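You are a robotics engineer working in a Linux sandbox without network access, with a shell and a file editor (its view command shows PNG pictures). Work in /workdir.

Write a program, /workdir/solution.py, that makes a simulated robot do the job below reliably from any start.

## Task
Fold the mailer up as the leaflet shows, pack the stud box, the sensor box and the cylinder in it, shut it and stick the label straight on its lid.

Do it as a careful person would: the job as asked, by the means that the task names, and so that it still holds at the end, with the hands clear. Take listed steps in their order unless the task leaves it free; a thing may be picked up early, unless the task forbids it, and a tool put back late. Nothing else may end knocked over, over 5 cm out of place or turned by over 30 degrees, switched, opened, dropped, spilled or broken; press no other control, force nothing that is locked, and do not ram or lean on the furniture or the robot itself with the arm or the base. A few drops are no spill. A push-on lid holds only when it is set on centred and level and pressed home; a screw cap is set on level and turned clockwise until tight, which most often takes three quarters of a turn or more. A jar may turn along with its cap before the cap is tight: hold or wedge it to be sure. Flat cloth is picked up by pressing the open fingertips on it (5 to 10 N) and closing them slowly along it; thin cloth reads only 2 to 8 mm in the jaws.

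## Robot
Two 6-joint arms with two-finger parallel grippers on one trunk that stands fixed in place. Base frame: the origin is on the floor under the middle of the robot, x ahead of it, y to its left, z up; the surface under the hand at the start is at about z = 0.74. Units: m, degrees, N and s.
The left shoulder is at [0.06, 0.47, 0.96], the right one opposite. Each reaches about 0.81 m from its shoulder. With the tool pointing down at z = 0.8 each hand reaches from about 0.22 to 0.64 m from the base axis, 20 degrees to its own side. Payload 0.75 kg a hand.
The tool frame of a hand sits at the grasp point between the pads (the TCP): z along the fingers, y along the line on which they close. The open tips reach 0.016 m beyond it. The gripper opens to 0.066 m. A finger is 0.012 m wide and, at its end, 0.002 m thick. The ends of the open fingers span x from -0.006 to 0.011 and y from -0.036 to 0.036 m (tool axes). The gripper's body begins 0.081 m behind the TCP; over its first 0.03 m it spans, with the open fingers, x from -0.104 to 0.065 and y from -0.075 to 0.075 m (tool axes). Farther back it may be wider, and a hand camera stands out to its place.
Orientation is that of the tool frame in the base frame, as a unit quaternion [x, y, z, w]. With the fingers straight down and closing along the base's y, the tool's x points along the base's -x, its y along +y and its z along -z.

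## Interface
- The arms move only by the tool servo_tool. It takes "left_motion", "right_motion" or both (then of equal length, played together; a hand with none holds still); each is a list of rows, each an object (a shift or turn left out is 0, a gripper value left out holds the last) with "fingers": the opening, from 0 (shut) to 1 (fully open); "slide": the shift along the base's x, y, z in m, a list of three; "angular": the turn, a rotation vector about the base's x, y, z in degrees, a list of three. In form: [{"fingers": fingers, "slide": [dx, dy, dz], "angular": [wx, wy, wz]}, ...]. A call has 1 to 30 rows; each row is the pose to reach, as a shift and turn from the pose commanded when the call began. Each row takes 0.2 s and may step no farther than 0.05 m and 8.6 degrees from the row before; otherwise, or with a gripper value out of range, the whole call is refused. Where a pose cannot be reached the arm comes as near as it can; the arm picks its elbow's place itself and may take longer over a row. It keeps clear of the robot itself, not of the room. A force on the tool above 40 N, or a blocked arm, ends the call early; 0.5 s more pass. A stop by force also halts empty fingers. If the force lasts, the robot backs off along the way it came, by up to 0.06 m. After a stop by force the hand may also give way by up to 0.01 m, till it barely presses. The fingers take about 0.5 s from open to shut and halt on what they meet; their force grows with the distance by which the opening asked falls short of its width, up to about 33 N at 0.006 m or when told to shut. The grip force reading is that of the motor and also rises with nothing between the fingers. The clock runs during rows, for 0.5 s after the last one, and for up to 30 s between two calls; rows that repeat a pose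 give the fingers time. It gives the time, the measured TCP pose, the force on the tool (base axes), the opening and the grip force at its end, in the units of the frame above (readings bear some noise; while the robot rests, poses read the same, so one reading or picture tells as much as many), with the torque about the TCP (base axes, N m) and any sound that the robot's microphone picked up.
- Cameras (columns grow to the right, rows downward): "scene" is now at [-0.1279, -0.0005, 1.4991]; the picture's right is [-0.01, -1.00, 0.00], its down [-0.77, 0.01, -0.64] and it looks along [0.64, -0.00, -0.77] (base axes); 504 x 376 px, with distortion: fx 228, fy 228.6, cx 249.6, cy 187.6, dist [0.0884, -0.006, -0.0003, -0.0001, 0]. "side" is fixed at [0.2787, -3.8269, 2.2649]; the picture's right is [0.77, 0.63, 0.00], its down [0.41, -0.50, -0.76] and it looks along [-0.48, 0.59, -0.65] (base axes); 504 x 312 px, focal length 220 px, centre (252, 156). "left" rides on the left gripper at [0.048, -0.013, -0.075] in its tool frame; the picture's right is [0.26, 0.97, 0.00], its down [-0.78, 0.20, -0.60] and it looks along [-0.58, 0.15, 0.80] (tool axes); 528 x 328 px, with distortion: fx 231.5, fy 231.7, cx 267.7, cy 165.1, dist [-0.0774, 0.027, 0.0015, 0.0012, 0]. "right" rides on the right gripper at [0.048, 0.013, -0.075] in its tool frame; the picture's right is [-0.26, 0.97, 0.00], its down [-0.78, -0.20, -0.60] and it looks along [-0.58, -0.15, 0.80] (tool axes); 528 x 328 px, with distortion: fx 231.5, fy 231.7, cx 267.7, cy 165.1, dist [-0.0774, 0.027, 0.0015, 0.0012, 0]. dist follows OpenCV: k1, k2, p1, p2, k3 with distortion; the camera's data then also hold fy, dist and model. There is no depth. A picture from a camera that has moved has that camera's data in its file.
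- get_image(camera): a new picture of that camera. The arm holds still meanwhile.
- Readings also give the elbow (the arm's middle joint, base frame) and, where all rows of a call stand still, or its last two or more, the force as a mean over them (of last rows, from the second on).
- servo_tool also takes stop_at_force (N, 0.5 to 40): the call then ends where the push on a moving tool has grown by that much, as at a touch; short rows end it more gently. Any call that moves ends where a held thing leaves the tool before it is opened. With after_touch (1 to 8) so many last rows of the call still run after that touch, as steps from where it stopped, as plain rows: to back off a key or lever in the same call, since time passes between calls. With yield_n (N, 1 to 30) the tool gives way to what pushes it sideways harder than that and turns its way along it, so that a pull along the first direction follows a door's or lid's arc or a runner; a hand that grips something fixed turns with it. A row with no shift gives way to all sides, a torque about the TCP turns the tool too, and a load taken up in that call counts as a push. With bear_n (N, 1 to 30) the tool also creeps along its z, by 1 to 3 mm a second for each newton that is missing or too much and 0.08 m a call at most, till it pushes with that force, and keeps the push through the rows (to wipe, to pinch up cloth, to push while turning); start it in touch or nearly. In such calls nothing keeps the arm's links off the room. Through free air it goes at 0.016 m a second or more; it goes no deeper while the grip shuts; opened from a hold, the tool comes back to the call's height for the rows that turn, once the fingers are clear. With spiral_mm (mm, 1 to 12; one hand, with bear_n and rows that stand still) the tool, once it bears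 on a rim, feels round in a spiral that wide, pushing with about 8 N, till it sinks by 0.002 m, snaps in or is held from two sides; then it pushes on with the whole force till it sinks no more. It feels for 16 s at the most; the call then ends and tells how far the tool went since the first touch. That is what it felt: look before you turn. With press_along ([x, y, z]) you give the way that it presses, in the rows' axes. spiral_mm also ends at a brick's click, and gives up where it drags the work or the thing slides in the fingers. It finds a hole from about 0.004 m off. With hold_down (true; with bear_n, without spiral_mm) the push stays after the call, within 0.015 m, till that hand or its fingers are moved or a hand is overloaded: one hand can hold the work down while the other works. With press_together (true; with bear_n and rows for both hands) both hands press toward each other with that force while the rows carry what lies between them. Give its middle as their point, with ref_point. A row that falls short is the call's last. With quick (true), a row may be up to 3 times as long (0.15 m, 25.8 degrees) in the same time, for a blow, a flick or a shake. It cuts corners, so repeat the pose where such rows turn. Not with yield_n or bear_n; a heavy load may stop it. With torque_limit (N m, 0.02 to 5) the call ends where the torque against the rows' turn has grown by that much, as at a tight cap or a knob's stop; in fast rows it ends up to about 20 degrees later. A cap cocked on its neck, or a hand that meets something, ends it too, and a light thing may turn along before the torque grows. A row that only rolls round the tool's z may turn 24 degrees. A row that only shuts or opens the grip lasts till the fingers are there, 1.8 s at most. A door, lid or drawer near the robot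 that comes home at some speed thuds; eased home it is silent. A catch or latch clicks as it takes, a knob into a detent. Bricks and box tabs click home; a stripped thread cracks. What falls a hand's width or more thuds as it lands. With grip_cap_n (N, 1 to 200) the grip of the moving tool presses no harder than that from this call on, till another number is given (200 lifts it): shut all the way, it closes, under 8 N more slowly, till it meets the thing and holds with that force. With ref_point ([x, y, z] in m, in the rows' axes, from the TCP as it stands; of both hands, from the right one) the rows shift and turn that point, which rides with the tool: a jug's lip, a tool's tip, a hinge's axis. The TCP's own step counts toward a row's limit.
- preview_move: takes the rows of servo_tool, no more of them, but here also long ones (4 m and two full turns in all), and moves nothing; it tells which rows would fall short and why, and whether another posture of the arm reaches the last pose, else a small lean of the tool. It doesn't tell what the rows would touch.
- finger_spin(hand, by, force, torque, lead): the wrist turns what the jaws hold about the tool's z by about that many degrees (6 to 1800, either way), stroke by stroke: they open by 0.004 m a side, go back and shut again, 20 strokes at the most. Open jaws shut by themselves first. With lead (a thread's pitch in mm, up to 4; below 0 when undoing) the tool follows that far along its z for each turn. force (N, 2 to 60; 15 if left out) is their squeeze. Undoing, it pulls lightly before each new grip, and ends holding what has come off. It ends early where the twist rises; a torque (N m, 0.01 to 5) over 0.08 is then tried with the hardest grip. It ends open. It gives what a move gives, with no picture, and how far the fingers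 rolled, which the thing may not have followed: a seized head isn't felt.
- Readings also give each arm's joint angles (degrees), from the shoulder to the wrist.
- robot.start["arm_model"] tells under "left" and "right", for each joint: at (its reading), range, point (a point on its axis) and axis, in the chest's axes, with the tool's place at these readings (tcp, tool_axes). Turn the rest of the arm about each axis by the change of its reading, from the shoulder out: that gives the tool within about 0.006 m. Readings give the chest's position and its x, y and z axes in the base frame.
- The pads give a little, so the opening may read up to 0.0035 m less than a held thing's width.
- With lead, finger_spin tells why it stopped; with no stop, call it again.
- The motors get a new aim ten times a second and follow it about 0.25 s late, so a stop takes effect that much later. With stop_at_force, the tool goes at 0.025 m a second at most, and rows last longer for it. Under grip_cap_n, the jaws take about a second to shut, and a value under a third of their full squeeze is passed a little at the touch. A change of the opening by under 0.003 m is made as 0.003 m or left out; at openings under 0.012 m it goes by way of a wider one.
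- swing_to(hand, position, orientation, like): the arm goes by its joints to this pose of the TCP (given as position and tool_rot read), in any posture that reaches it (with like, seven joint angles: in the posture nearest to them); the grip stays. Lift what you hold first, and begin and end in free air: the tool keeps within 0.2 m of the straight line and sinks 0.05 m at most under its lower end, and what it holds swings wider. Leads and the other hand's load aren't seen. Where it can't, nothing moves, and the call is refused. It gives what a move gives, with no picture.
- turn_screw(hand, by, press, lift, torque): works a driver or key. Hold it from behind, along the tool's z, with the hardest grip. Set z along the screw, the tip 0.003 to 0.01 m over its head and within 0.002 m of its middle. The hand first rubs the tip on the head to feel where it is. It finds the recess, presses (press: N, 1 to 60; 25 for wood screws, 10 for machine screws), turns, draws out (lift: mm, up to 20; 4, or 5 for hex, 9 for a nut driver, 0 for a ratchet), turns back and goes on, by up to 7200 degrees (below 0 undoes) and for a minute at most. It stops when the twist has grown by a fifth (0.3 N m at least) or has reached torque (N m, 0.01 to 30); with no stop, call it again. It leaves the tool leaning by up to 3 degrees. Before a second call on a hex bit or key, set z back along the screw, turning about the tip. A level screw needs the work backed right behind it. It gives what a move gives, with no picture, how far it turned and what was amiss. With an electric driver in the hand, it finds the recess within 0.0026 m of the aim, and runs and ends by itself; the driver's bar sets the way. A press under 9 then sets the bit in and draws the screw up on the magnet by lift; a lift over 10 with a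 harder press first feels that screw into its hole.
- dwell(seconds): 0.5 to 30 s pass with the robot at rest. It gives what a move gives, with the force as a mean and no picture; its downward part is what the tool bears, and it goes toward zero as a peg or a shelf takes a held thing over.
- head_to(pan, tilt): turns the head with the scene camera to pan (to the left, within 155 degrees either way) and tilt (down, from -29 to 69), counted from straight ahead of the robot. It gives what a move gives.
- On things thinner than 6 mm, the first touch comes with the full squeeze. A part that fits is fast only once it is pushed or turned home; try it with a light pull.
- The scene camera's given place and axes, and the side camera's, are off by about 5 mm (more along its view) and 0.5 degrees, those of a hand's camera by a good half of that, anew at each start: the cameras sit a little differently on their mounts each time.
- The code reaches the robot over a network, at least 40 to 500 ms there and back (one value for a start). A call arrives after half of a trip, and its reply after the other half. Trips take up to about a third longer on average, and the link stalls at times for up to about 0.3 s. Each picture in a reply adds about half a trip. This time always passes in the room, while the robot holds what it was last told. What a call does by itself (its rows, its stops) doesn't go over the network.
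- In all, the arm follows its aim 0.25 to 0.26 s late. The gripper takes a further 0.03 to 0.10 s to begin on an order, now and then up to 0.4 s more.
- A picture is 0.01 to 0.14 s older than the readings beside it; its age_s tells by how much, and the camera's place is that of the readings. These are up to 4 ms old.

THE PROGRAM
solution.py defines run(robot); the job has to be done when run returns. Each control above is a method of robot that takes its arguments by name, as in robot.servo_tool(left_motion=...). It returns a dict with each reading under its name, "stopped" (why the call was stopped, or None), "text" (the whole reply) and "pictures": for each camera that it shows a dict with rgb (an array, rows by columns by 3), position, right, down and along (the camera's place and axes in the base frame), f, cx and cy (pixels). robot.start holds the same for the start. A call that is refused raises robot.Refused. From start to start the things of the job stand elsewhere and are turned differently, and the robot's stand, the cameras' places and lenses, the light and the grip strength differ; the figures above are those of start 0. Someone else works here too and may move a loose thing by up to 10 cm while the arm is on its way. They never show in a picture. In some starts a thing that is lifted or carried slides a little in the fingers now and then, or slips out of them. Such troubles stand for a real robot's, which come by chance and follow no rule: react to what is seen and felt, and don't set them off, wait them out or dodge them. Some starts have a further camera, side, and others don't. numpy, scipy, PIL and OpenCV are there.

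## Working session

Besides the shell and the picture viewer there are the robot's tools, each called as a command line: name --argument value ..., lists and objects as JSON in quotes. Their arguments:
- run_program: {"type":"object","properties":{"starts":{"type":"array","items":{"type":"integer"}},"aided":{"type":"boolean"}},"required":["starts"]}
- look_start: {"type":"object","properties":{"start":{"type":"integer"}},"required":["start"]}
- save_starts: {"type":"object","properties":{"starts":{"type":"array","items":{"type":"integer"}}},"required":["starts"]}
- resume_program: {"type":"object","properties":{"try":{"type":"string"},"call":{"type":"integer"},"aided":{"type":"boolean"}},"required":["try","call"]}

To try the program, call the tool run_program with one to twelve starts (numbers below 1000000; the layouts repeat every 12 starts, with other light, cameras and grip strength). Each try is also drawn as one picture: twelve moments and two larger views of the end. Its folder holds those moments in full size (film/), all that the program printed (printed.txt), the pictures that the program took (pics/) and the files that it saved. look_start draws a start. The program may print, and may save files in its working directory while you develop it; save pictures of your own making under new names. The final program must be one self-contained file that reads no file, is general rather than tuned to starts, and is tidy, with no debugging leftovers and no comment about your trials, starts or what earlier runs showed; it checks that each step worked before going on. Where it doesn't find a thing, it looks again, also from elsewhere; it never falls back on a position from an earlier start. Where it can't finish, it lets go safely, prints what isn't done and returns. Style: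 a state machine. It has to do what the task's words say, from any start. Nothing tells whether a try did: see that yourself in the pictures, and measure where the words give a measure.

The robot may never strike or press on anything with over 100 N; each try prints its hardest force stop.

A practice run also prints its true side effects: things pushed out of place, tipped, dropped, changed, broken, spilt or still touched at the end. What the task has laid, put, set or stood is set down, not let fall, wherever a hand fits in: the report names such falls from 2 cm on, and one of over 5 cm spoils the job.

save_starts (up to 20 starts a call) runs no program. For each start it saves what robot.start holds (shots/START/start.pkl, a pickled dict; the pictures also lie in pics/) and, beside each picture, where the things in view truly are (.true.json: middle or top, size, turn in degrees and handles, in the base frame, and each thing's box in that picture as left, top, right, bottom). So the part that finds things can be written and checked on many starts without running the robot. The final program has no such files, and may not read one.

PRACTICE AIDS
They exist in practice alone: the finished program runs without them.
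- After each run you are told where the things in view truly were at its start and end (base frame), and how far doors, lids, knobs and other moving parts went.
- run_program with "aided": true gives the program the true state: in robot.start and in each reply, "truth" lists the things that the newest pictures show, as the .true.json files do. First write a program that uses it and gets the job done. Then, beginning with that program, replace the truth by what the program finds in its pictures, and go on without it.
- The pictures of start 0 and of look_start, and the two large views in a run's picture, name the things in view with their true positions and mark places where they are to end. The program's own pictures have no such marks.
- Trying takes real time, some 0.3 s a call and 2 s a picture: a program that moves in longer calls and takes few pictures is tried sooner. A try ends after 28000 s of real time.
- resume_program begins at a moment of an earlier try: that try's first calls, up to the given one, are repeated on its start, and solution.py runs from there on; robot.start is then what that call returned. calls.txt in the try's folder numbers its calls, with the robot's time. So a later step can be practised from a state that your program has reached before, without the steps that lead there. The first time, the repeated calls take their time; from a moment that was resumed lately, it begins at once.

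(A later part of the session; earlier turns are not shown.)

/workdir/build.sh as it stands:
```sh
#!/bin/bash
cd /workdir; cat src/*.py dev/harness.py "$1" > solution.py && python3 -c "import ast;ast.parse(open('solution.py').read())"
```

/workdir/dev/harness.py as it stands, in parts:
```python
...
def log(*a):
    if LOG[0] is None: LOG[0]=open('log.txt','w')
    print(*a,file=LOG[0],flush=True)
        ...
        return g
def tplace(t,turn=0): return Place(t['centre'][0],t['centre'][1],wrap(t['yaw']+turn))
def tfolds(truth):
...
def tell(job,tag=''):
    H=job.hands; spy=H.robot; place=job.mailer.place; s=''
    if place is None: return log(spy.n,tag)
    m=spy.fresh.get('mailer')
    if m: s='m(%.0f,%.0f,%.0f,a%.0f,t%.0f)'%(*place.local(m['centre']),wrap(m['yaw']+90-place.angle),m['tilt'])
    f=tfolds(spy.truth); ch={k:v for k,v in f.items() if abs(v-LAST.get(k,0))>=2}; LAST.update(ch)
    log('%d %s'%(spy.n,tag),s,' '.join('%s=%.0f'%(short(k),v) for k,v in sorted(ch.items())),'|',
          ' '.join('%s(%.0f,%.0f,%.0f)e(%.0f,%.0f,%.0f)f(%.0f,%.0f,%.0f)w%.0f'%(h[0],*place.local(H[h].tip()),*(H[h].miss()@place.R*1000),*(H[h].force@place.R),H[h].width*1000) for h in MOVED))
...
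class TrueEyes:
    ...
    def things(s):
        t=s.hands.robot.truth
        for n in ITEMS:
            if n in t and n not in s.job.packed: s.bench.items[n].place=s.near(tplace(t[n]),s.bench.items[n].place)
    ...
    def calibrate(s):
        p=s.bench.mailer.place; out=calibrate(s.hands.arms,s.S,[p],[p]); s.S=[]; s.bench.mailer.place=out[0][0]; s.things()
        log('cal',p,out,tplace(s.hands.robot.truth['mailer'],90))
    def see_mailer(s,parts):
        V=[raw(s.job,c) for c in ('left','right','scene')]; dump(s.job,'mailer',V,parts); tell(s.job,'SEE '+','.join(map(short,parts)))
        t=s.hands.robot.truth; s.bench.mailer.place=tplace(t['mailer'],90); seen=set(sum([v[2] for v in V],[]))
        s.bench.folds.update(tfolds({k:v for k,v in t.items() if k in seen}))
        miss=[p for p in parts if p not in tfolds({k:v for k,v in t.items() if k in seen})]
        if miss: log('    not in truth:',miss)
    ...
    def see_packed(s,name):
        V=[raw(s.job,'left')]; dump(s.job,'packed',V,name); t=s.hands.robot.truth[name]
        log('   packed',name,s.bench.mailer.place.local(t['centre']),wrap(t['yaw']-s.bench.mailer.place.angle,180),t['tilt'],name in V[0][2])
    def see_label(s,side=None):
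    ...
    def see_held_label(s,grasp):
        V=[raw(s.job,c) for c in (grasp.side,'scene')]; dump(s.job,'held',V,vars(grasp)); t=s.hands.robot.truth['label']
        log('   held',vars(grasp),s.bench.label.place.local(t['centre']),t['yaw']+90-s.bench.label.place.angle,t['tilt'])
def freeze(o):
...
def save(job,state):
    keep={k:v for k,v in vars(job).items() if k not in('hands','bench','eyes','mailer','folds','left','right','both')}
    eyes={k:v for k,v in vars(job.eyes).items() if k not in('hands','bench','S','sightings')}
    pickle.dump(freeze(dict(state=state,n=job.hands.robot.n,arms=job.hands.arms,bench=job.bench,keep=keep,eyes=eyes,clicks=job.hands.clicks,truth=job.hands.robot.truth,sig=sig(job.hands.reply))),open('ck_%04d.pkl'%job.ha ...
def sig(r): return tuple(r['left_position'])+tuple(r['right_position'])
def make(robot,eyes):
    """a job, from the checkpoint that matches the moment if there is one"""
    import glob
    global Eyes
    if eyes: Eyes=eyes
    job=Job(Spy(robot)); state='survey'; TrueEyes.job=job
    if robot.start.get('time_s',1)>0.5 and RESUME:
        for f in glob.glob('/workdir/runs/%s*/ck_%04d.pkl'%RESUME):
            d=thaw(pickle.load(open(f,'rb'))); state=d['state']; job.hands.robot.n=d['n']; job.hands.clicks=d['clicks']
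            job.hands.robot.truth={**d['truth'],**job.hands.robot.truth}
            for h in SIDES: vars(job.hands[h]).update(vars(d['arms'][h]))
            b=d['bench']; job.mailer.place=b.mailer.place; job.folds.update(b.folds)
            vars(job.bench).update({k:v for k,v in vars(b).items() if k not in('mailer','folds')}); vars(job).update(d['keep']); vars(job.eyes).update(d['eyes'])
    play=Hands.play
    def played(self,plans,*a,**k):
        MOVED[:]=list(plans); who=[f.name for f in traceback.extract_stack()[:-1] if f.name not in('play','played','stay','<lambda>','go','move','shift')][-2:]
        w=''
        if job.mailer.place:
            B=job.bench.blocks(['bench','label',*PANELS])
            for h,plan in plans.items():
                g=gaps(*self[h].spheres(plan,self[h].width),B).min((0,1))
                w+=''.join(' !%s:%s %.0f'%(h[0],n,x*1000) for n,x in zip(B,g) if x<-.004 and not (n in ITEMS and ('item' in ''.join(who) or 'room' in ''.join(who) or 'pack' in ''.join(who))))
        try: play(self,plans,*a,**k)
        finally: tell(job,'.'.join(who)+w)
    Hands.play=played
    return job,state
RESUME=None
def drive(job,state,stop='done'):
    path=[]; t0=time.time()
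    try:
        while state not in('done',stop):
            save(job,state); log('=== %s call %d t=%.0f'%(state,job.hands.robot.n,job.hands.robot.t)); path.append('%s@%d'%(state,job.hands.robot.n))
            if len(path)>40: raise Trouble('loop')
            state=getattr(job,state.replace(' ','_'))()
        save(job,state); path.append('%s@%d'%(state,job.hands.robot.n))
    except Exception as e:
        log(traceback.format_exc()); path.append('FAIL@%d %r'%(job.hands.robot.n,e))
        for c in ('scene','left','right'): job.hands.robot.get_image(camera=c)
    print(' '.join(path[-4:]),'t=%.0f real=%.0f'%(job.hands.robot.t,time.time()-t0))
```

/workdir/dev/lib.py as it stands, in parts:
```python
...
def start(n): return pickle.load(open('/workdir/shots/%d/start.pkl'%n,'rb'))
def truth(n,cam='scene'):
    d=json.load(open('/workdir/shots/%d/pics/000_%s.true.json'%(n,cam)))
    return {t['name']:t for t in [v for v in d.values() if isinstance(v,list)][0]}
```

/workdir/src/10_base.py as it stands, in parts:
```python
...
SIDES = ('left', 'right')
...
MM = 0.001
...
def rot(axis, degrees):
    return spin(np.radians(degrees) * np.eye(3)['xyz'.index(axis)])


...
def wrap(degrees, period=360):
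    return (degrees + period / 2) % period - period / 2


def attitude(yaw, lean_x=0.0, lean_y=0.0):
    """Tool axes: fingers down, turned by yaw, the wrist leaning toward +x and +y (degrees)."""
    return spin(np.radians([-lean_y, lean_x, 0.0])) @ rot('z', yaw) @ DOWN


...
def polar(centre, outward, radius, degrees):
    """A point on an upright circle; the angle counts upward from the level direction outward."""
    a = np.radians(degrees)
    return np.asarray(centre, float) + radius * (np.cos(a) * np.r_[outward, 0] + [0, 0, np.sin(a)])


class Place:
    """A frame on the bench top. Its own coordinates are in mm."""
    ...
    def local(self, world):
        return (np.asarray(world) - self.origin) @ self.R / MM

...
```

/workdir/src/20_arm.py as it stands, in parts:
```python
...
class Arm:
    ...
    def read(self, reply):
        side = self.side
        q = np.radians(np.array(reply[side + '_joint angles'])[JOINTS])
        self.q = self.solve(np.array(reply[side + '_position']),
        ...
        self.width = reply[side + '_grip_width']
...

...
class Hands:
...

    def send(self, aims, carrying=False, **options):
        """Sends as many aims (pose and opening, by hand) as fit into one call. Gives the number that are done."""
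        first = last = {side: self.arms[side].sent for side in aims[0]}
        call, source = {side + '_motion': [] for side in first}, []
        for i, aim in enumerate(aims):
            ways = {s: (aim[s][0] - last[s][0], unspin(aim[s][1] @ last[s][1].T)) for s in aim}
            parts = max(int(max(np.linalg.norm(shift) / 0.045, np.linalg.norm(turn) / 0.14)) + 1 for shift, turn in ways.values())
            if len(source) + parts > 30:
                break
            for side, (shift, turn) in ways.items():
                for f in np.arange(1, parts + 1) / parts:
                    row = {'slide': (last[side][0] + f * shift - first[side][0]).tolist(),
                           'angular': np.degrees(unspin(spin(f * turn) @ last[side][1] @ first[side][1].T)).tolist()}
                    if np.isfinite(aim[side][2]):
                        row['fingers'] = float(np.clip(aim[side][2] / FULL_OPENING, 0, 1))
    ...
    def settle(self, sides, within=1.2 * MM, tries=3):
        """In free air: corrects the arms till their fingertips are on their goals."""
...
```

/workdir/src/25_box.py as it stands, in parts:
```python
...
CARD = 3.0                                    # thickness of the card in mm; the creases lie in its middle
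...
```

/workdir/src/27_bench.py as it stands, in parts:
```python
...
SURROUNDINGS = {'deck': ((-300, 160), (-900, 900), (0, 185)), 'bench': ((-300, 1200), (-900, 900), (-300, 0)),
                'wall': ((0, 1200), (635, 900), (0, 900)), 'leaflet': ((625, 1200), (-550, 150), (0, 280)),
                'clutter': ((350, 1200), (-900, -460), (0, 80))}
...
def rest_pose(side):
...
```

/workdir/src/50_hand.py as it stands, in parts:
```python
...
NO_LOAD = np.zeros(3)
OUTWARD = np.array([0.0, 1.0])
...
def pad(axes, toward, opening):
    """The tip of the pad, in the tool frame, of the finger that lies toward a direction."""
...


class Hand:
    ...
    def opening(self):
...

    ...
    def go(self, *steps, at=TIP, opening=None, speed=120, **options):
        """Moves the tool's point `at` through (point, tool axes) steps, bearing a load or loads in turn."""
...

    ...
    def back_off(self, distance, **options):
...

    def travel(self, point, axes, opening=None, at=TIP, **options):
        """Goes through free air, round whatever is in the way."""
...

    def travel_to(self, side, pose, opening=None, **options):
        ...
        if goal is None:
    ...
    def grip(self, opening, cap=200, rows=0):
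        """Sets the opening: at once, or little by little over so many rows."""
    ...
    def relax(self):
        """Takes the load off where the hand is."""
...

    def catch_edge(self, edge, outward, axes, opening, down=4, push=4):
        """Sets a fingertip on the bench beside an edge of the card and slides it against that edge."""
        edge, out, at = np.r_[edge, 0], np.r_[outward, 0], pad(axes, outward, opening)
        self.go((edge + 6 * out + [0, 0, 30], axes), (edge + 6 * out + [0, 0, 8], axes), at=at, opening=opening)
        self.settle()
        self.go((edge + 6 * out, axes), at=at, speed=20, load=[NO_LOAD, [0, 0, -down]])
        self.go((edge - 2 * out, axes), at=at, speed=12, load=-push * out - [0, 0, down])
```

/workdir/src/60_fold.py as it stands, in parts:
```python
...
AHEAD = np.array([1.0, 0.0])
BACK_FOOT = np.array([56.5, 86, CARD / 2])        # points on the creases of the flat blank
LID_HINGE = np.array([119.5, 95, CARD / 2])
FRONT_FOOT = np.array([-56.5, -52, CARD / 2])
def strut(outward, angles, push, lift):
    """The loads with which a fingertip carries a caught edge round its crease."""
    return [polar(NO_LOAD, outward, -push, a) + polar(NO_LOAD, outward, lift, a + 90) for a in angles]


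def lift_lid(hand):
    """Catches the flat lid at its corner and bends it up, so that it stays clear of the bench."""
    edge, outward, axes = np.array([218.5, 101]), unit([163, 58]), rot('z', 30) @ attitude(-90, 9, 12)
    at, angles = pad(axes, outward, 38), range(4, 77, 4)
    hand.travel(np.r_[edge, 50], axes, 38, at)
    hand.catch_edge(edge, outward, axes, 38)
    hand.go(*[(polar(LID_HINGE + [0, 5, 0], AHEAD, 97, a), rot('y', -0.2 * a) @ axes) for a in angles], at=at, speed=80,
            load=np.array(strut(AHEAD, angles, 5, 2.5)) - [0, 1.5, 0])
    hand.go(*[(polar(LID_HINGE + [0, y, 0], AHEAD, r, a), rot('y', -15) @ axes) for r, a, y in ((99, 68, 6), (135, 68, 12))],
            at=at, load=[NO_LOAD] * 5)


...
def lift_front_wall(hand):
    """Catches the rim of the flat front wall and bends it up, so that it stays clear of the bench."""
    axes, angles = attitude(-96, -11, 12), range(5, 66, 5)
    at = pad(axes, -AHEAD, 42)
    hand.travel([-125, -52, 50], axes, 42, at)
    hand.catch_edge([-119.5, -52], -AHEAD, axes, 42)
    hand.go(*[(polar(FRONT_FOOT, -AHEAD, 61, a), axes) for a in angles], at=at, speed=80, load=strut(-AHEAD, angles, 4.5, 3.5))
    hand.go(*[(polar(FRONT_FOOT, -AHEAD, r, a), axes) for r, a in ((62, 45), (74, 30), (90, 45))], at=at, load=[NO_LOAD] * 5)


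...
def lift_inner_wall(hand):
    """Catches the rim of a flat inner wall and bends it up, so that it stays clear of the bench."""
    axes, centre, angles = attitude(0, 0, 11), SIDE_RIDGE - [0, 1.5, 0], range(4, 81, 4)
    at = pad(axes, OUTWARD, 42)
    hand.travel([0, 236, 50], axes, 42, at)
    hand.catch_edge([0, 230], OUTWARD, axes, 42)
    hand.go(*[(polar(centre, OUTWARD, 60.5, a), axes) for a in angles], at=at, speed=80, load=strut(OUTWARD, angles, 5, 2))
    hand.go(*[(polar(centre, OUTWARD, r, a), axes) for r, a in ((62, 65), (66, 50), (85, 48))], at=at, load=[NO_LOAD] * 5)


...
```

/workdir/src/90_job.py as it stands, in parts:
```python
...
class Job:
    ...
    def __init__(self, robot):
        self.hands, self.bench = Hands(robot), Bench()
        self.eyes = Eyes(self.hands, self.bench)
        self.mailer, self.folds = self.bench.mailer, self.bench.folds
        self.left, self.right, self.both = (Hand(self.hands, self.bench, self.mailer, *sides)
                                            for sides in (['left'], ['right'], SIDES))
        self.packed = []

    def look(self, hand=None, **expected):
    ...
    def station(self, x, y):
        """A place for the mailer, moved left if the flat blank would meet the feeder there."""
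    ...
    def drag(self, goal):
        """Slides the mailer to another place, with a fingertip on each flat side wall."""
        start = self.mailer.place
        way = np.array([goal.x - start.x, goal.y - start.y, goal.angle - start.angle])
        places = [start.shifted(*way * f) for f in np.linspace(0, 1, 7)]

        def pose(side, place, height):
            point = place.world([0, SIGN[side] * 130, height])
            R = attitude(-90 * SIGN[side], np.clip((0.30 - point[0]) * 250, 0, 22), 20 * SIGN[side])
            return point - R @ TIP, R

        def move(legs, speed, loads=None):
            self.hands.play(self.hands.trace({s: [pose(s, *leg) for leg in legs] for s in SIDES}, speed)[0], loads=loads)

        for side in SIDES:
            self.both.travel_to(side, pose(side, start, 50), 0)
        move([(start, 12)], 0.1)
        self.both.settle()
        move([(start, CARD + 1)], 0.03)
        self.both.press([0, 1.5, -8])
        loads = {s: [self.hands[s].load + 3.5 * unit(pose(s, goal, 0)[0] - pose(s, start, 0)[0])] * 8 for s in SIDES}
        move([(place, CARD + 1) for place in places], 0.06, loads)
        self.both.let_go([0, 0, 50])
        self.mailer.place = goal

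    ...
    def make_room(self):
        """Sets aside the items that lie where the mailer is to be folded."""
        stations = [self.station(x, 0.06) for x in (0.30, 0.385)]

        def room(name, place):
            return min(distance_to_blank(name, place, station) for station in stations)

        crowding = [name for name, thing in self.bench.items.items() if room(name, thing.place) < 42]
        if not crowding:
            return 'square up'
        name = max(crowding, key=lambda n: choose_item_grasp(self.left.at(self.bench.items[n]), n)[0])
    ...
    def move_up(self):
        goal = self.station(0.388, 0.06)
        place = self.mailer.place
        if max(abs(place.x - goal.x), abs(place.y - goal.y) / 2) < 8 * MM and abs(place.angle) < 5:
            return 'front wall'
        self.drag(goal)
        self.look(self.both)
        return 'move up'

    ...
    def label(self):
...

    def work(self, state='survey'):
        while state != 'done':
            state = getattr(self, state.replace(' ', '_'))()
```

```bash
cd /workdir && grep -v "^ *File\|^    " runs/070_start0/log.txt | tail -22 | cut -c1-170; echo ======; awk '/=== front wall/{p=1} p' runs/070_start4/log.txt | cut -c1-170 | head -22; echo =====;  awk '/=== front wall/{p=1} p' runs/070_start11/log.txt | cut -c1-250 | head -20
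```

```text
35 settle.settle m(2,-4,1,a0,t0)  | l(-93,323,17)e(1,-1,1)f(-4,-0,-0)w50
36 settle.settle m(2,-4,1,a0,t0)  | l(-96,326,15)e(-1,2,-1)f(1,1,-1)w50
37 settle.settle m(2,-4,1,a0,t0)  | l(-93,322,16)e(1,-1,0)f(-2,0,-2)w50
38 drive.make_room m(2,-4,1,a0,t0)  | l(-94,324,8)e(1,0,1)f(0,0,-0)w50
39 release_item.grip m(2,-4,1,a0,t0)  | l(-94,325,7)e(1,1,-0)f(1,-0,1)w65
40 release_item.back_off m(2,-4,1,a0,t0)  | l(-93,326,91)e(1,2,-1)f(-1,-0,-4)w65
   item stud box (0.3440, 0.3960, -15.0) True
=== make room call 41 t=78
42 travel.travel_to m(2,-4,1,a0,t0)  | l(192,249,76)e(1,-1,1)f(-10,1,0)w65
   item sensor box (0.5880, 0.2400, -63.0) True
44 make_room.take_item m(2,-4,1,a0,t0)  | l(193,248,31)e(2,-2,1)f(2,-0,2)w55
45 settle.settle m(2,-4,1,a0,t0)  | l(191,251,30)e(-0,1,-0)f(10,-2,-2)w55
46 settle.settle m(2,-4,1,a0,t0)  | l(191,249,29)e(-0,-1,-1)f(9,-1,-2)w55
47 settle.settle m(2,-4,1,a0,t0)  | l(191,249,32)e(-0,-0,2)f(-9,0,0)w55
48 make_room.take_item m(2,-4,1,a0,t0)  | l(189,251,5)e(-2,2,-1)f(-2,-0,1)w55
49 take_item.grip m(2,-4,1,a0,t0)  | l(188,251,3)e(-3,2,-3)f(-6,0,1)w39
50 drive.make_room m(2,-4,1,a0,t0)  | l(190,251,32)e(-1,1,-2)f(-1,1,-4)w39
   [51] stopped in row 6 (left hand): the held thing left the tool; the commanded pose is now the measured one
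51 drive.make_room m(2,-4,1,a0,t0)  | l(160,327,15)e(0,0,-0)f(4,0,2)w13
Traceback (most recent call last):
<run_path>.Trouble: a move was cut short (stopped in row 6 (left hand): the held thing left the tool; the commanded pose is now the measured one)

======
=== front wall call 133 t=218
134 travel.travel_to m(0,0,1,a0,t0)  | r(10,-72,51)e(1,-0,1)f(-3,-4,1)w0
135 front_wall.pin m(0,0,1,a0,t0)  | r(9,-72,14)e(-0,0,2)f(-4,-3,1)w0
136 settle.settle m(0,0,1,a0,t0)  | r(10,-71,13)e(1,1,1)f(-0,-0,1)w0
137 settle.settle m(0,0,1,a0,t0)  | r(8,-73,10)e(-1,-1,-2)f(-1,-1,1)w0
138 settle.settle m(0,0,1,a0,t0)  | r(9,-74,11)e(-0,-2,-1)f(-4,-4,1)w0
139 front_wall.pin m(0,1,1,a0,t0)  | r(10,-70,6)e(1,2,2)f(-4,-4,3)w0
140 pin.press m(0,2,1,a0,t0)  | r(11,-69,5)e(2,3,1)f(4,0,16)w0
143 SEE  m(0,2,1,a0,t0)  | r(11,-69,5)e(2,3,1)f(4,0,16)w0
144 travel.travel_to m(0,0,1,a0,t0)  | l(-104,-56,55)e(0,-2,1)f(-2,3,1)w42
145 lift_front_wall.catch_edge m(0,0,1,a0,t0)  | l(-106,-56,13)e(-0,-2,0)f(-0,-2,3)w42
146 settle.settle m(0,0,1,a0,t0)  | l(-105,-55,12)e(0,-1,-0)f(1,-3,-2)w42
147 settle.settle m(0,0,1,a0,t0)  | l(-104,-52,11)e(1,2,-1)f(2,-4,-2)w42
148 settle.settle m(0,0,1,a0,t0)  | l(-106,-53,11)e(-1,1,-1)f(2,-4,-2)w42
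149 lift_front_wall.catch_edge m(0,0,1,a0,t0)  | l(-105,-53,9)e(-0,1,4)f(-5,8,11)w42
150 lift_front_wall.catch_edge m(0,0,1,a0,t0)  | l(-97,-54,9)e(-0,-0,5)f(-9,8,10)w43
151 front_wall.lift_front_wall m(1,0,1,a-1,t0)  | l(-50,-49,61)e(12,5,-0)f(-3,5,0)w42
152 front_wall.lift_front_wall m(1,0,1,a-1,t0)  | l(-98,-55,70)e(1,-1,1)f(0,-1,-4)w42
155 SEE fr m(1,0,1,a-1,t0)  | l(-98,-55,70)e(1,-1,1)f(0,-1,-4)w42
156 travel.travel_to m(0,0,1,a0,t0)  | l(-104,-56,58)e(0,-2,3)f(-0,-2,2)w42
157 lift_front_wall.catch_edge m(0,0,1,a0,t0)  | l(-105,-55,15)e(0,-2,2)f(0,-0,2)w42
158 settle.settle m(0,0,1,a0,t0)  | l(-105,-54,12)e(-0,-0,-0)f(0,-1,2)w42
=====
=== front wall call 149 t=226
150 travel.travel_to m(0,0,2,a0,t0) li=-48 | r(7,-73,50)e(-2,-1,0)f(-3,-4,2)w0
151 front_wall.pin m(0,0,2,a0,t0)  | r(7,-73,12)e(-2,-1,-0)f(-4,-4,1)w0
152 settle.settle m(0,0,2,a0,t0)  | r(10,-71,12)e(1,1,0)f(-4,-4,2)w0
153 front_wall.pin m(0,1,1,a-1,t0)  | r(9,-71,6)e(0,1,2)f(-3,-4,3)w0
154 pin.press m(0,1,1,a-1,t0)  | r(9,-71,6)e(0,1,2)f(3,0,13)w0
157 SEE  m(0,1,1,a-1,t0)  | r(9,-71,6)e(0,1,2)f(3,0,13)w0
158 travel.travel_to m(0,0,1,a0,t0)  | l(-104,-56,54)e(1,-2,-0)f(-2,4,2)w42
159 lift_front_wall.catch_edge m(0,0,1,a0,t0)  | l(-105,-56,13)e(-0,-2,1)f(0,-2,2)w42
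160 settle.settle m(0,0,1,a0,t0)  | l(-105,-52,10)e(-0,2,-2)f(1,-3,-1)w42
161 settle.settle m(0,0,1,a0,t0)  | l(-106,-53,11)e(-1,1,-1)f(-0,-0,-3)w42
162 settle.settle m(0,0,1,a0,t0)  | l(-104,-56,15)e(1,-2,3)f(1,1,-2)w42
   [163] left hand out of reach, approached as far as the arm can: row 3 (row 3: the arm would meet the robot's body; short by 0.009 m and 1.0 degrees)
163 lift_front_wall.catch_edge m(0,0,1,a0,t0)  | l(-105,-55,7)e(0,0,-0)f(-0,1,8)w42
Traceback (most recent call last):
  File "solution.py", line 1783, in drive
    state=getattr(job,state.replace(' ','_'))()
  File "solution.py", line 1437, in front_wall
    lift_front_wall(self.left)
    ~~~~~~~~~~~~~~~^^^^^^^^^^^
```

```bash
cd /workdir && awk '/=== square up/{p=1} /=== front wall/{p=0} p' runs/070_start8/log.txt | grep -v "travel_to\|settle" | cut -c1-150; grep -h "^cal" runs/070_*/log.txt
```

```text
=== square up call 25 t=43
30 SEE  m(1,0,1,a-0,t0)  | r(0,-226,147)e(0,-1,-3)f(-10,1,-2)w66
33 square_up.drag m(0,0,1,a0,t0)  | l(1,134,8)e(1,4,-4)f(1,3,3)w0 r(-0,-132,8)e(-0,-2,-4)f(1,-1,2)w0
37 square_up.drag m(0,0,1,a0,t0)  | l(-0,128,6)e(-0,-2,2)f(-0,-2,2)w0 r(1,-131,7)e(2,-1,3)f(-2,-1,6)w0
38 drag.press m(0,0,1,a0,t0)  | l(0,130,4)e(0,-0,0)f(-0,-1,7)w0 r(1,-131,7)e(1,-1,3)f(-1,1,11)w0
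39 square_up.drag m(-27,6,2,a-33,t0)  | l(67,94,4)e(2,-1,0)f(-0,3,3)w0 r(-120,-92,6)e(-0,-3,2)f(6,-2,4)w0
40 let_go.relax m(-25,6,2,a-33,t0)  | l(67,93,5)e(1,-1,0)f(1,-3,-2)w0 r(-119,-92,6)e(1,-0,0)f(3,1,0)w0
41 drag.let_go m(-26,5,2,a-33,t0)  | l(68,93,54)e(1,-1,-1)f(0,1,-4)w0 r(-118,-93,55)e(1,-1,-0)f(-1,0,-3)w0
=== square up call 41 t=76
46 SEE  m(0,2,2,a12,t0)  | r(1,-224,150)e(1,1,-0)f(3,4,-2)w0
49 square_up.drag m(0,0,2,a0,t0)  | l(-1,128,13)e(-1,-2,1)f(1,-1,3)w0 r(-2,-129,11)e(-2,1,-1)f(1,0,2)w0
53 square_up.drag m(0,1,2,a0,t0)  | l(1,130,5)e(1,-0,1)f(1,-1,2)w0 r(2,-129,6)e(2,1,2)f(-4,-3,3)w0
54 drag.press m(0,1,1,a0,t0)  | l(1,130,4)e(1,0,0)f(-2,-4,9)w0 r(3,-129,6)e(3,1,2)f(-4,1,9)w0
55 square_up.drag m(-4,-0,1,a-8,t0)  | l(31,128,5)e(4,3,1)f(-2,1,0)w0 r(-27,-130,6)e(0,-1,2)f(6,2,4)w0
56 let_go.relax m(-4,-0,1,a-8,t0)  | l(32,128,5)e(2,0,0)f(2,-3,-2)w0 r(-26,-132,6)e(2,-1,0)f(1,3,-3)w0
57 drag.let_go m(-4,-0,1,a-8,t0)  | l(31,130,55)e(0,2,1)f(-0,1,-4)w0 r(-23,-131,54)e(4,-1,-1)f(-0,0,-2)w0
=== square up call 57 t=97
62 SEE  m(-4,1,1,a4,t0)  | r(2,-225,150)e(2,-0,-0)f(3,3,-1)w0
65 square_up.drag m(0,0,1,a0,t0)  | l(-0,131,12)e(-0,1,0)f(2,-1,1)w0 r(-0,-132,11)e(-0,-2,-1)f(-1,-2,2)w0
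68 square_up.drag m(0,0,1,a0,t0)  | l(1,129,5)e(1,-1,1)f(-2,4,4)w0 r(0,-128,6)e(0,2,2)f(0,-1,4)w0
69 drag.press m(1,1,1,a0,t0)  | l(2,128,4)e(2,-2,0)f(-1,2,9)w0 r(1,-128,6)e(1,2,2)f(2,2,14)w0
70 square_up.drag m(3,-0,1,a-4,t0)  | l(14,127,4)e(1,-1,0)f(-5,-0,7)w0 r(-7,-129,6)e(-2,2,2)f(5,4,5)w0
71 let_go.relax m(3,-0,1,a-4,t0)  | l(15,127,4)e(1,0,0)f(-4,3,4)w0 r(-7,-128,6)e(-1,1,0)f(2,2,-2)w0
72 drag.let_go m(3,1,2,a-4,t0)  | l(15,129,53)e(1,1,-1)f(-1,0,-3)w0 r(-7,-128,57)e(-1,1,1)f(-0,-1,-2)w0
=== square up call 72 t=116
77 SEE  m(-1,2,2,a0,t0)  | r(1,-224,151)e(1,1,1)f(4,3,-2)w0
=== back wall call 77 t=121
79 back_wall.pin m(0,0,2,a0,t0)  | r(-16,53,13)e(-1,3,1)f(0,-0,1)w0
83 back_wall.pin m(0,0,2,a0,t0)  | r(-15,52,7)e(0,2,3)f(-2,-6,2)w0
84 pin.press m(0,1,1,a0,t0)  | r(-14,52,7)e(1,2,3)f(-1,-0,11)w0
87 SEE  m(0,1,1,a0,t0)  | r(-14,52,7)e(1,2,3)f(-1,-0,11)w0
89 lift_lid.catch_edge m(1,0,1,a0,t0)  | l(209,94,13)e(2,-0,2)f(0,-1,2)w38
93 lift_lid.catch_edge m(1,0,1,a0,t0)  | l(209,94,4)e(1,1,1)f(-5,5,5)w38
94 lift_lid.catch_edge m(1,0,1,a0,t0)  | l(203,92,4)e(3,0,1)f(13,-3,-1)w39
95 back_wall.lift_lid m(0,0,1,a0,t0) Lw=8 li=76 | l(127,91,97)e(1,-0,2)f(7,-0,2)w39
96 back_wall.lift_lid m(0,0,1,a0,t0) Lw=0 li=32 | l(154,97,128)e(0,-1,3)f(1,-1,-2)w38
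100 SEE li m(0,0,1,a0,t0)  | l(1,223,153)e(1,-2,3)f(3,-2,-1)w38
102 back_wall.pinch_lid m(1,0,1,a0,t0) ba=6 li=63 | l(124,89,104)e(3,3,2)f(-3,3,0)w66
103 pinch_lid.grip m(1,0,1,a0,t0) ba=9 Lw=4 li=76 | l(127,88,106)e(5,2,3)f(-0,3,1)w3
104 back_wall.raise_back_wall m(0,1,1,a1,t0) ba=104 Lw=9 li=-42 | l(85,90,147)e(9,4,6)f(11,0,3)w5
105 back_wall.raise_back_wall m(1,1,1,a1,t0) ba=133 Lw=-2 li=-70 | l(57,90,132)e(13,4,11)f(12,1,7)w3
106 let_go.relax m(1,1,1,a1,t0)  | r(-16,53,7)e(-1,1,0)f(-3,-6,3)w0
107 back_wall.let_go m(1,-3,1,a1,t0)  | r(-30,-107,74)e(0,1,1)f(1,5,-2)w0
108 back_wall.crease_back_wall m(1,-3,1,a1,t0)  | l(50,86,132)e(6,-0,12)f(3,0,7)w2
109 back_wall.crease_back_wall m(1,-3,1,a1,t0) Lbe=-7 li=-78 Rbe=-7 | l(49,86,126)e(13,-0,16)f(7,0,22)w3
111 back_wall.crease_back_wall m(0,-4,2,a1,t0) Lbe=-22 li=-83 Rbe=-22 | l(54,85,122)e(2,-1,5)f(-5,4,3)w2
112 back_wall.crease_back_wall m(-1,-6,2,a0,t0) Lbe=-20 li=-55 Rbe=-20 | l(131,84,119)e(1,-2,4)f(-9,4,3)w2
113 crease_back_wall.grip m(-1,-6,1,a0,t0)  | l(131,84,118)e(2,-2,3)f(-8,3,0)w44
114 back_wall.crease_back_wall m(-1,-6,1,a0,t0) ba=82 | l(143,168,124)e(0,-2,-0)f(8,-2,-2)w44
119 SEE ba,li,Lbe,Rbe m(-1,-6,1,a0,t0)  | r(-1,-226,153)e(-1,-1,3)f(2,4,-1)w0
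    not in truth: ['back', 'lid']
=== move up call 119 t=197
122 move_up.drag m(0,0,1,a0,t0)  | l(0,129,14)e(1,-1,2)f(1,-1,2)w0 r(-2,-130,13)e(-2,-0,1)f(1,0,2)w0
125 move_up.drag m(2,2,1,a1,t0)  | l(-0,130,4)e(-0,0,0)f(-0,-0,3)w0 r(-0,-130,6)e(-0,0,2)f(-2,-5,5)w0
126 drag.press m(2,2,1,a1,t0)  | l(0,130,4)e(0,0,0)f(-1,-4,7)w0 r(0,-129,5)e(0,1,1)f(-2,-4,12)w0
127 move_up.drag m(88,5,1,a1,t0)  | l(91,136,4)e(1,3,-0)f(-6,2,8)w0 r(91,-127,6)e(1,0,2)f(-8,-4,12)w0
128 let_go.relax m(88,5,1,a1,t0)  | l(91,136,4)e(-0,0,0)f(2,-3,0)w0 r(92,-127,7)e(1,-0,1)f(1,1,-2)w0
129 drag.let_go m(88,6,2,a1,t0)  | l(92,136,53)e(1,0,-0)f(-0,1,-3)w0 r(90,-128,55)e(-1,-1,-1)f(-1,1,-2)w0
134 SEE  m(-2,3,2,a1,t0)  | r(-1,-226,149)e(-1,-1,-1)f(4,3,-2)w0
=== move up call 134 t=217
cal (0.3330, 0.0618, -18.3) ([(0.3281, 0.0630, -18.3)], {'left': 5, 'right': 5}, np.float64(3.2773431539716205)) (0.3290, 0.0590, -18.0)
cal (0.3077, 0.0434, 0.6) ([(0.3071, 0.0437, 1.2)], {'left': 5, 'right': 5}, np.float64(2.5457413706592456)) (0.3070, 0.0450, 2.0)
cal (0.2971, 0.1443, 30.5) ([(0.2962, 0.1459, 30.3)], {'left': 5, 'right': 5}, np.float64(4.720162297495049)) (0.2930, 0.1460, 31.0)
cal (0.3216, 0.0690, 45.4) ([(0.3215, 0.0764, 45.4)], {'left': 5, 'right': 5}, np.float64(4.199113077194387)) (0.3220, 0.0770, 45.0)
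```

```bash
cd /workdir && for s in 8 4; do awk '/=== front wall/{p=1} p' runs/070_start$s/log.txt | grep "catch_edge\|\.lift_front" | cut -c1-150 | head -12; done; sed -n 145,152p runs/070_start4/calls.txt | cut -c1-200;  grep -h "catch_edge" runs/070_start{4,11}/log.txt | grep lift_lid | cut -c1-150; ls runs/070_start4/film
```

```text
143 lift_front_wall.catch_edge m(0,0,1,a0,t0)  | l(-107,-56,14)e(-2,-3,2)f(2,-2,2)w42
147 lift_front_wall.catch_edge m(0,0,1,a0,t0)  | l(-105,-56,7)e(0,-2,3)f(-2,2,7)w42
148 lift_front_wall.catch_edge m(0,0,1,a0,t0)  | l(-98,-54,7)e(-1,-1,2)f(-9,5,7)w43
149 front_wall.lift_front_wall m(2,1,1,a-1,t0)  | l(-50,-47,61)e(12,6,-0)f(-2,4,-1)w42
150 front_wall.lift_front_wall m(2,1,1,a-1,t0)  | l(-97,-53,69)e(2,1,-0)f(-0,0,-3)w42
155 lift_front_wall.catch_edge m(0,0,1,a0,t0)  | l(-103,-54,14)e(2,-0,2)f(0,-0,2)w42
157 lift_front_wall.catch_edge m(0,0,1,a0,t0)  | l(-105,-52,7)e(-0,2,2)f(-5,11,14)w42
158 lift_front_wall.catch_edge m(0,0,1,a0,t0)  | l(-103,-52,7)e(-6,1,2)f(-13,13,16)w43
159 front_wall.lift_front_wall m(0,0,1,a0,t0)  | l(-52,-46,59)e(9,7,-3)f(-0,3,0)w42
160 front_wall.lift_front_wall m(0,0,1,a0,t0)  | l(-101,-53,68)e(-1,1,-2)f(0,0,-3)w42
165 lift_front_wall.catch_edge m(0,0,1,a0,t0)  | l(-107,-52,14)e(-2,1,2)f(1,-0,1)w42
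168 lift_front_wall.catch_edge m(0,0,1,a0,t0)  | l(-106,-54,7)e(-1,-0,3)f(-2,4,16)w42
145 lift_front_wall.catch_edge m(0,0,1,a0,t0)  | l(-106,-56,13)e(-0,-2,0)f(-0,-2,3)w42
149 lift_front_wall.catch_edge m(0,0,1,a0,t0)  | l(-105,-53,9)e(-0,1,4)f(-5,8,11)w42
150 lift_front_wall.catch_edge m(0,0,1,a0,t0)  | l(-97,-54,9)e(-0,-0,5)f(-9,8,10)w43
151 front_wall.lift_front_wall m(1,0,1,a-1,t0)  | l(-50,-49,61)e(12,5,-0)f(-3,5,0)w42
152 front_wall.lift_front_wall m(1,0,1,a-1,t0)  | l(-98,-55,70)e(1,-1,1)f(0,-1,-4)w42
157 lift_front_wall.catch_edge m(0,0,1,a0,t0)  | l(-105,-55,15)e(0,-2,2)f(0,-0,2)w42
159 lift_front_wall.catch_edge m(0,0,1,a0,t0)  | l(-105,-54,9)e(-0,-0,4)f(-3,7,18)w42
160 lift_front_wall.catch_edge m(0,0,1,a0,t0)  | l(-102,-54,9)e(-5,-1,4)f(-13,9,14)w43
161 front_wall.lift_front_wall m(0,0,1,a0,t0)  | l(-52,-46,59)e(9,7,-2)f(-3,5,1)w42
162 front_wall.lift_front_wall m(0,0,1,a0,t0)  | l(-101,-52,67)e(-1,1,-2)f(-1,0,-3)w42
167 lift_front_wall.catch_edge m(0,0,1,a0,t0)  | l(-106,-52,12)e(-1,1,-0)f(1,-1,2)w42
169 lift_front_wall.catch_edge m(0,0,1,a0,t0)  | l(-104,-54,9)e(1,-0,5)f(-7,12,18)w42
145 232.7 s servo_tool
146 233.7 s servo_tool
147 234.7 s servo_tool
148 235.7 s servo_tool
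149 236.8 s servo_tool
150 238.4 s servo_tool
151 241.8 s servo_tool
152 243.4 s servo_tool
90 lift_lid.catch_edge m(0,0,1,a0,t0)  | l(208,93,11)e(-0,-0,0)f(-3,1,2)w38
91 lift_lid.catch_edge m(0,0,1,a0,t0)  | l(209,94,4)e(1,0,2)f(-10,6,9)w37
92 lift_lid.catch_edge m(0,0,1,a0,t0)  | l(207,94,5)e(7,3,2)f(16,-2,-0)w39
103 lift_lid.catch_edge m(0,0,1,a0,t0)  | l(206,95,12)e(-1,1,2)f(-1,0,1)w38
107 lift_lid.catch_edge m(0,0,1,a0,t0)  | l(209,94,5)e(1,-0,2)f(0,2,17)w37
108 lift_lid.catch_edge m(0,0,1,a0,t0)  | l(203,91,6)e(3,-0,3)f(9,-0,1)w39
00_0s.png
01_19s.png
02_43s.png
03_69s.png
04_89s.png
05_106s.png
06_126s.png
07_153s.png
08_185s.png
09_219s.png
10_255s.png
11_278s.png
```

```bash
cd /workdir && cat > dev/sub.py <<'E'
def sub(path,*pairs):
    s=open('/workdir/'+path).read()
    for a,b in zip(pairs[::2],pairs[1::2]):
        assert s.count(a)==1,(path,s.count(a),a)
        s=s.replace(a,b)
    open('/workdir/'+path,'w').write(s)
E
python3 - <<'E'
exec(open('/workdir/dev/sub.py').read())
sub('src/20_arm.py',"def send(self, aims, carrying=False, **options):","def send(self, aims, carrying=False, stride=0.045, **options):",
"parts = max(int(max(np.linalg.norm(shift) / 0.045, np.linalg.norm(turn) / 0.14)) + 1 for shift, turn in ways.values())",
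"parts = 1 + min(29, int(max(max(np.linalg.norm(shift) / stride, np.linalg.norm(turn) / 0.14)\n                                        for shift, turn in ways.values())))")
s=open('/workdir/src/50_hand.py').read(); a=s.index('    def catch_edge')
s=s[:a]+'''    def lift_edge(self, edge, outward, axes, opening, steps, loads):
        """Slides a fingertip along the bench against an edge of the card, and carries that edge through the steps.

        The pull of the bench is eased off slowly, so that the finger is hard against the edge before it rises."""
        edge, out, at = np.r_[edge, 0], np.r_[outward, 0], pad(axes, outward, opening)
        self.travel(edge + 6 * out + [0, 0, 50], axes, opening, at)
        self.go((edge + 6 * out + [0, 0, 9], axes), at=at)
        self.settle()
        self.go((edge + 6 * out, axes), at=at, speed=20, load=[NO_LOAD, [0, 0, -3]])
        self.go((edge - out, axes), at=at, speed=12, load=[*loads[0][:2], -3])
        self.go(steps[0], at=at, load=loads[0], stride=1.2 * MM)
        self.go(*steps[1:], at=at, speed=80, load=loads[1:])
'''
open('/workdir/src/50_hand.py','w').write(s)
sub('src/60_fold.py','''    at, angles = pad(axes, outward, 38), range(4, 77, 4)
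    hand.travel(np.r_[edge, 50], axes, 38, at)
    hand.catch_edge(edge, outward, axes, 38)
    hand.go(*[(polar(LID_HINGE + [0, 5, 0], AHEAD, 97, a), rot('y', -0.2 * a) @ axes) for a in angles], at=at, speed=80,
            load=np.array(strut(AHEAD, angles, 5, 2.5)) - [0, 1.5, 0])
''','''    at, angles = pad(axes, outward, 38), range(4, 77, 4)
    hand.lift_edge(edge, outward, axes, 38, [(polar(LID_HINGE, AHEAD, 97, a), rot('y', -0.2 * a) @ axes) for a in angles],
                   strut(AHEAD, angles, 5, 2) - [0, 1.5, 0])
''','LID_HINGE = np.array([119.5, 95, CARD / 2])','LID_HINGE = np.array([119.5, 100, CARD / 2])',
"((99, 68, 6), (135, 68, 12))","((99, 68, 1), (135, 68, 7))",
"return [polar(NO_LOAD, outward, -push, a) + polar(NO_LOAD, outward, lift, a + 90) for a in angles]",
"return np.array([polar(NO_LOAD, outward, -push, a) + polar(NO_LOAD, outward, lift, a + 90) for a in angles])",
'''    hand.travel([-125, -52, 50], axes, 42, at)
    hand.catch_edge([-119.5, -52], -AHEAD, axes, 42)
    hand.go(*[(polar(FRONT_FOOT, -AHEAD, 61, a), axes) for a in angles], at=at, speed=80, load=strut(-AHEAD, angles, 4.5, 3.5))
''','''    hand.lift_edge([-119.5, -52], -AHEAD, axes, 42, [(polar(FRONT_FOOT, -AHEAD, 61, a), axes) for a in angles],
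                   strut(-AHEAD, angles, 5.5, 2))
''',"attitude(-96, -11, 12), range(5, 66, 5)","attitude(-100, -10, 8), range(5, 71, 5)",
'''    hand.travel([0, 236, 50], axes, 42, at)
    hand.catch_edge([0, 230], OUTWARD, axes, 42)
    hand.go(*[(polar(centre, OUTWARD, 60.5, a), axes) for a in angles], at=at, speed=80, load=strut(OUTWARD, angles, 5, 2))
''','''    hand.lift_edge([0, 230], OUTWARD, axes, 42, [(polar(centre, OUTWARD, 60.5, a), axes) for a in angles],
                   strut(OUTWARD, angles, 5, 2))
''')
sub('src/90_job.py',"self.station(0.388, 0.06)","self.station(0.405, 0.06)","for x in (0.30, 0.385)","for x in (0.30, 0.405)",
"way = np.array([goal.x - start.x, goal.y - start.y, goal.angle - start.angle])","way = np.array([goal.x - start.x, goal.y - start.y, 1.25 * (goal.angle - start.angle)])",
'''    def work(self, state='survey'):
        while state != 'done':
            state = getattr(self, state.replace(' ', '_'))()
''','''    def recover(self):
        """Lets go of whatever is held, draws both hands back and looks at everything anew."""
        for hand in (self.left, self.right):
            hand.relax()
            hand.grip(min(hand.opening() + 25, 66))
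            hand.arm.cargo = np.zeros((0, 4))
            hand.back_off(70)
        for side in SIDES:
            self.both.travel_to(side, rest_pose(side), 66)
        self.eyes.see_all()

    def step(self, state):
        try:
            return getattr(self, state.replace(' ', '_'))()
        except Trouble as trouble:
            self.troubles[state] = self.troubles.get(state, 0) + 1
            if self.troubles[state] > 3:
                raise
            print('%s: %s; trying again' % (state, trouble))
            self.recover()
            return state
''',"        self.packed = []\n","        self.packed, self.troubles = [], {}\n")
sub('src/27_bench.py',"'leaflet': ((625, 1200), (-550, 150), (0, 280)),","'leaflet': ((660, 1200), (-550, 150), (0, 280)),")
sub('dev/harness.py',"def tplace(t,turn=0): return Place(t['centre'][0],t['centre'][1],wrap(t['yaw']+turn))",
"OFF=[0,0]\ndef tplace(t,turn=0): return Place(t['centre'][0]+OFF[0],t['centre'][1]+OFF[1],wrap(t['yaw']+turn))\ndef tc(t): return np.array(t['centre'])+[*OFF,0]",
"*place.local(m['centre'])","*place.local(tc(m))","s.bench.mailer.place.local(t['centre'])","s.bench.mailer.place.local(tc(t))","s.bench.label.place.local(t['centre'])","s.bench.label.place.local(tc(t))",
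"        log('cal',p,out,tplace(s.hands.robot.truth['mailer'],90))\n","""        t=tplace(s.hands.robot.truth['mailer'],90); log('cal',p,out,t); OFF[:]=out[0][0].x-t.x,out[0][0].y-t.y; s.things()
    def see_all(s):
        s.see_mailer([]); s.things()
""","clicks=job.hands.clicks,","clicks=job.hands.clicks,off=OFF,","job.hands.clicks=d['clicks']","job.hands.clicks=d['clicks']; OFF[:]=d.get('off',[0,0]); job.troubles={}",
"            state=getattr(job,state.replace(' ','_'))()\n","            state=job.step(state) if retry and (retry is True or state in retry) else getattr(job,state.replace(' ','_'))()\n",
"def drive(job,state,stop='done'):","def drive(job,state,stop='done',retry=('make room','pack')):",
"        finally: tell(job,'.'.join(who)+w)","        finally:\n            if w or 'settle' not in who: tell(job,'.'.join(who)+w)")
E
cat > dev/a1.py <<'E'
def run(robot):
    drive(*make(robot,TrueEyes))
E
./build.sh dev/a1.py
```

```text
(no output)
```

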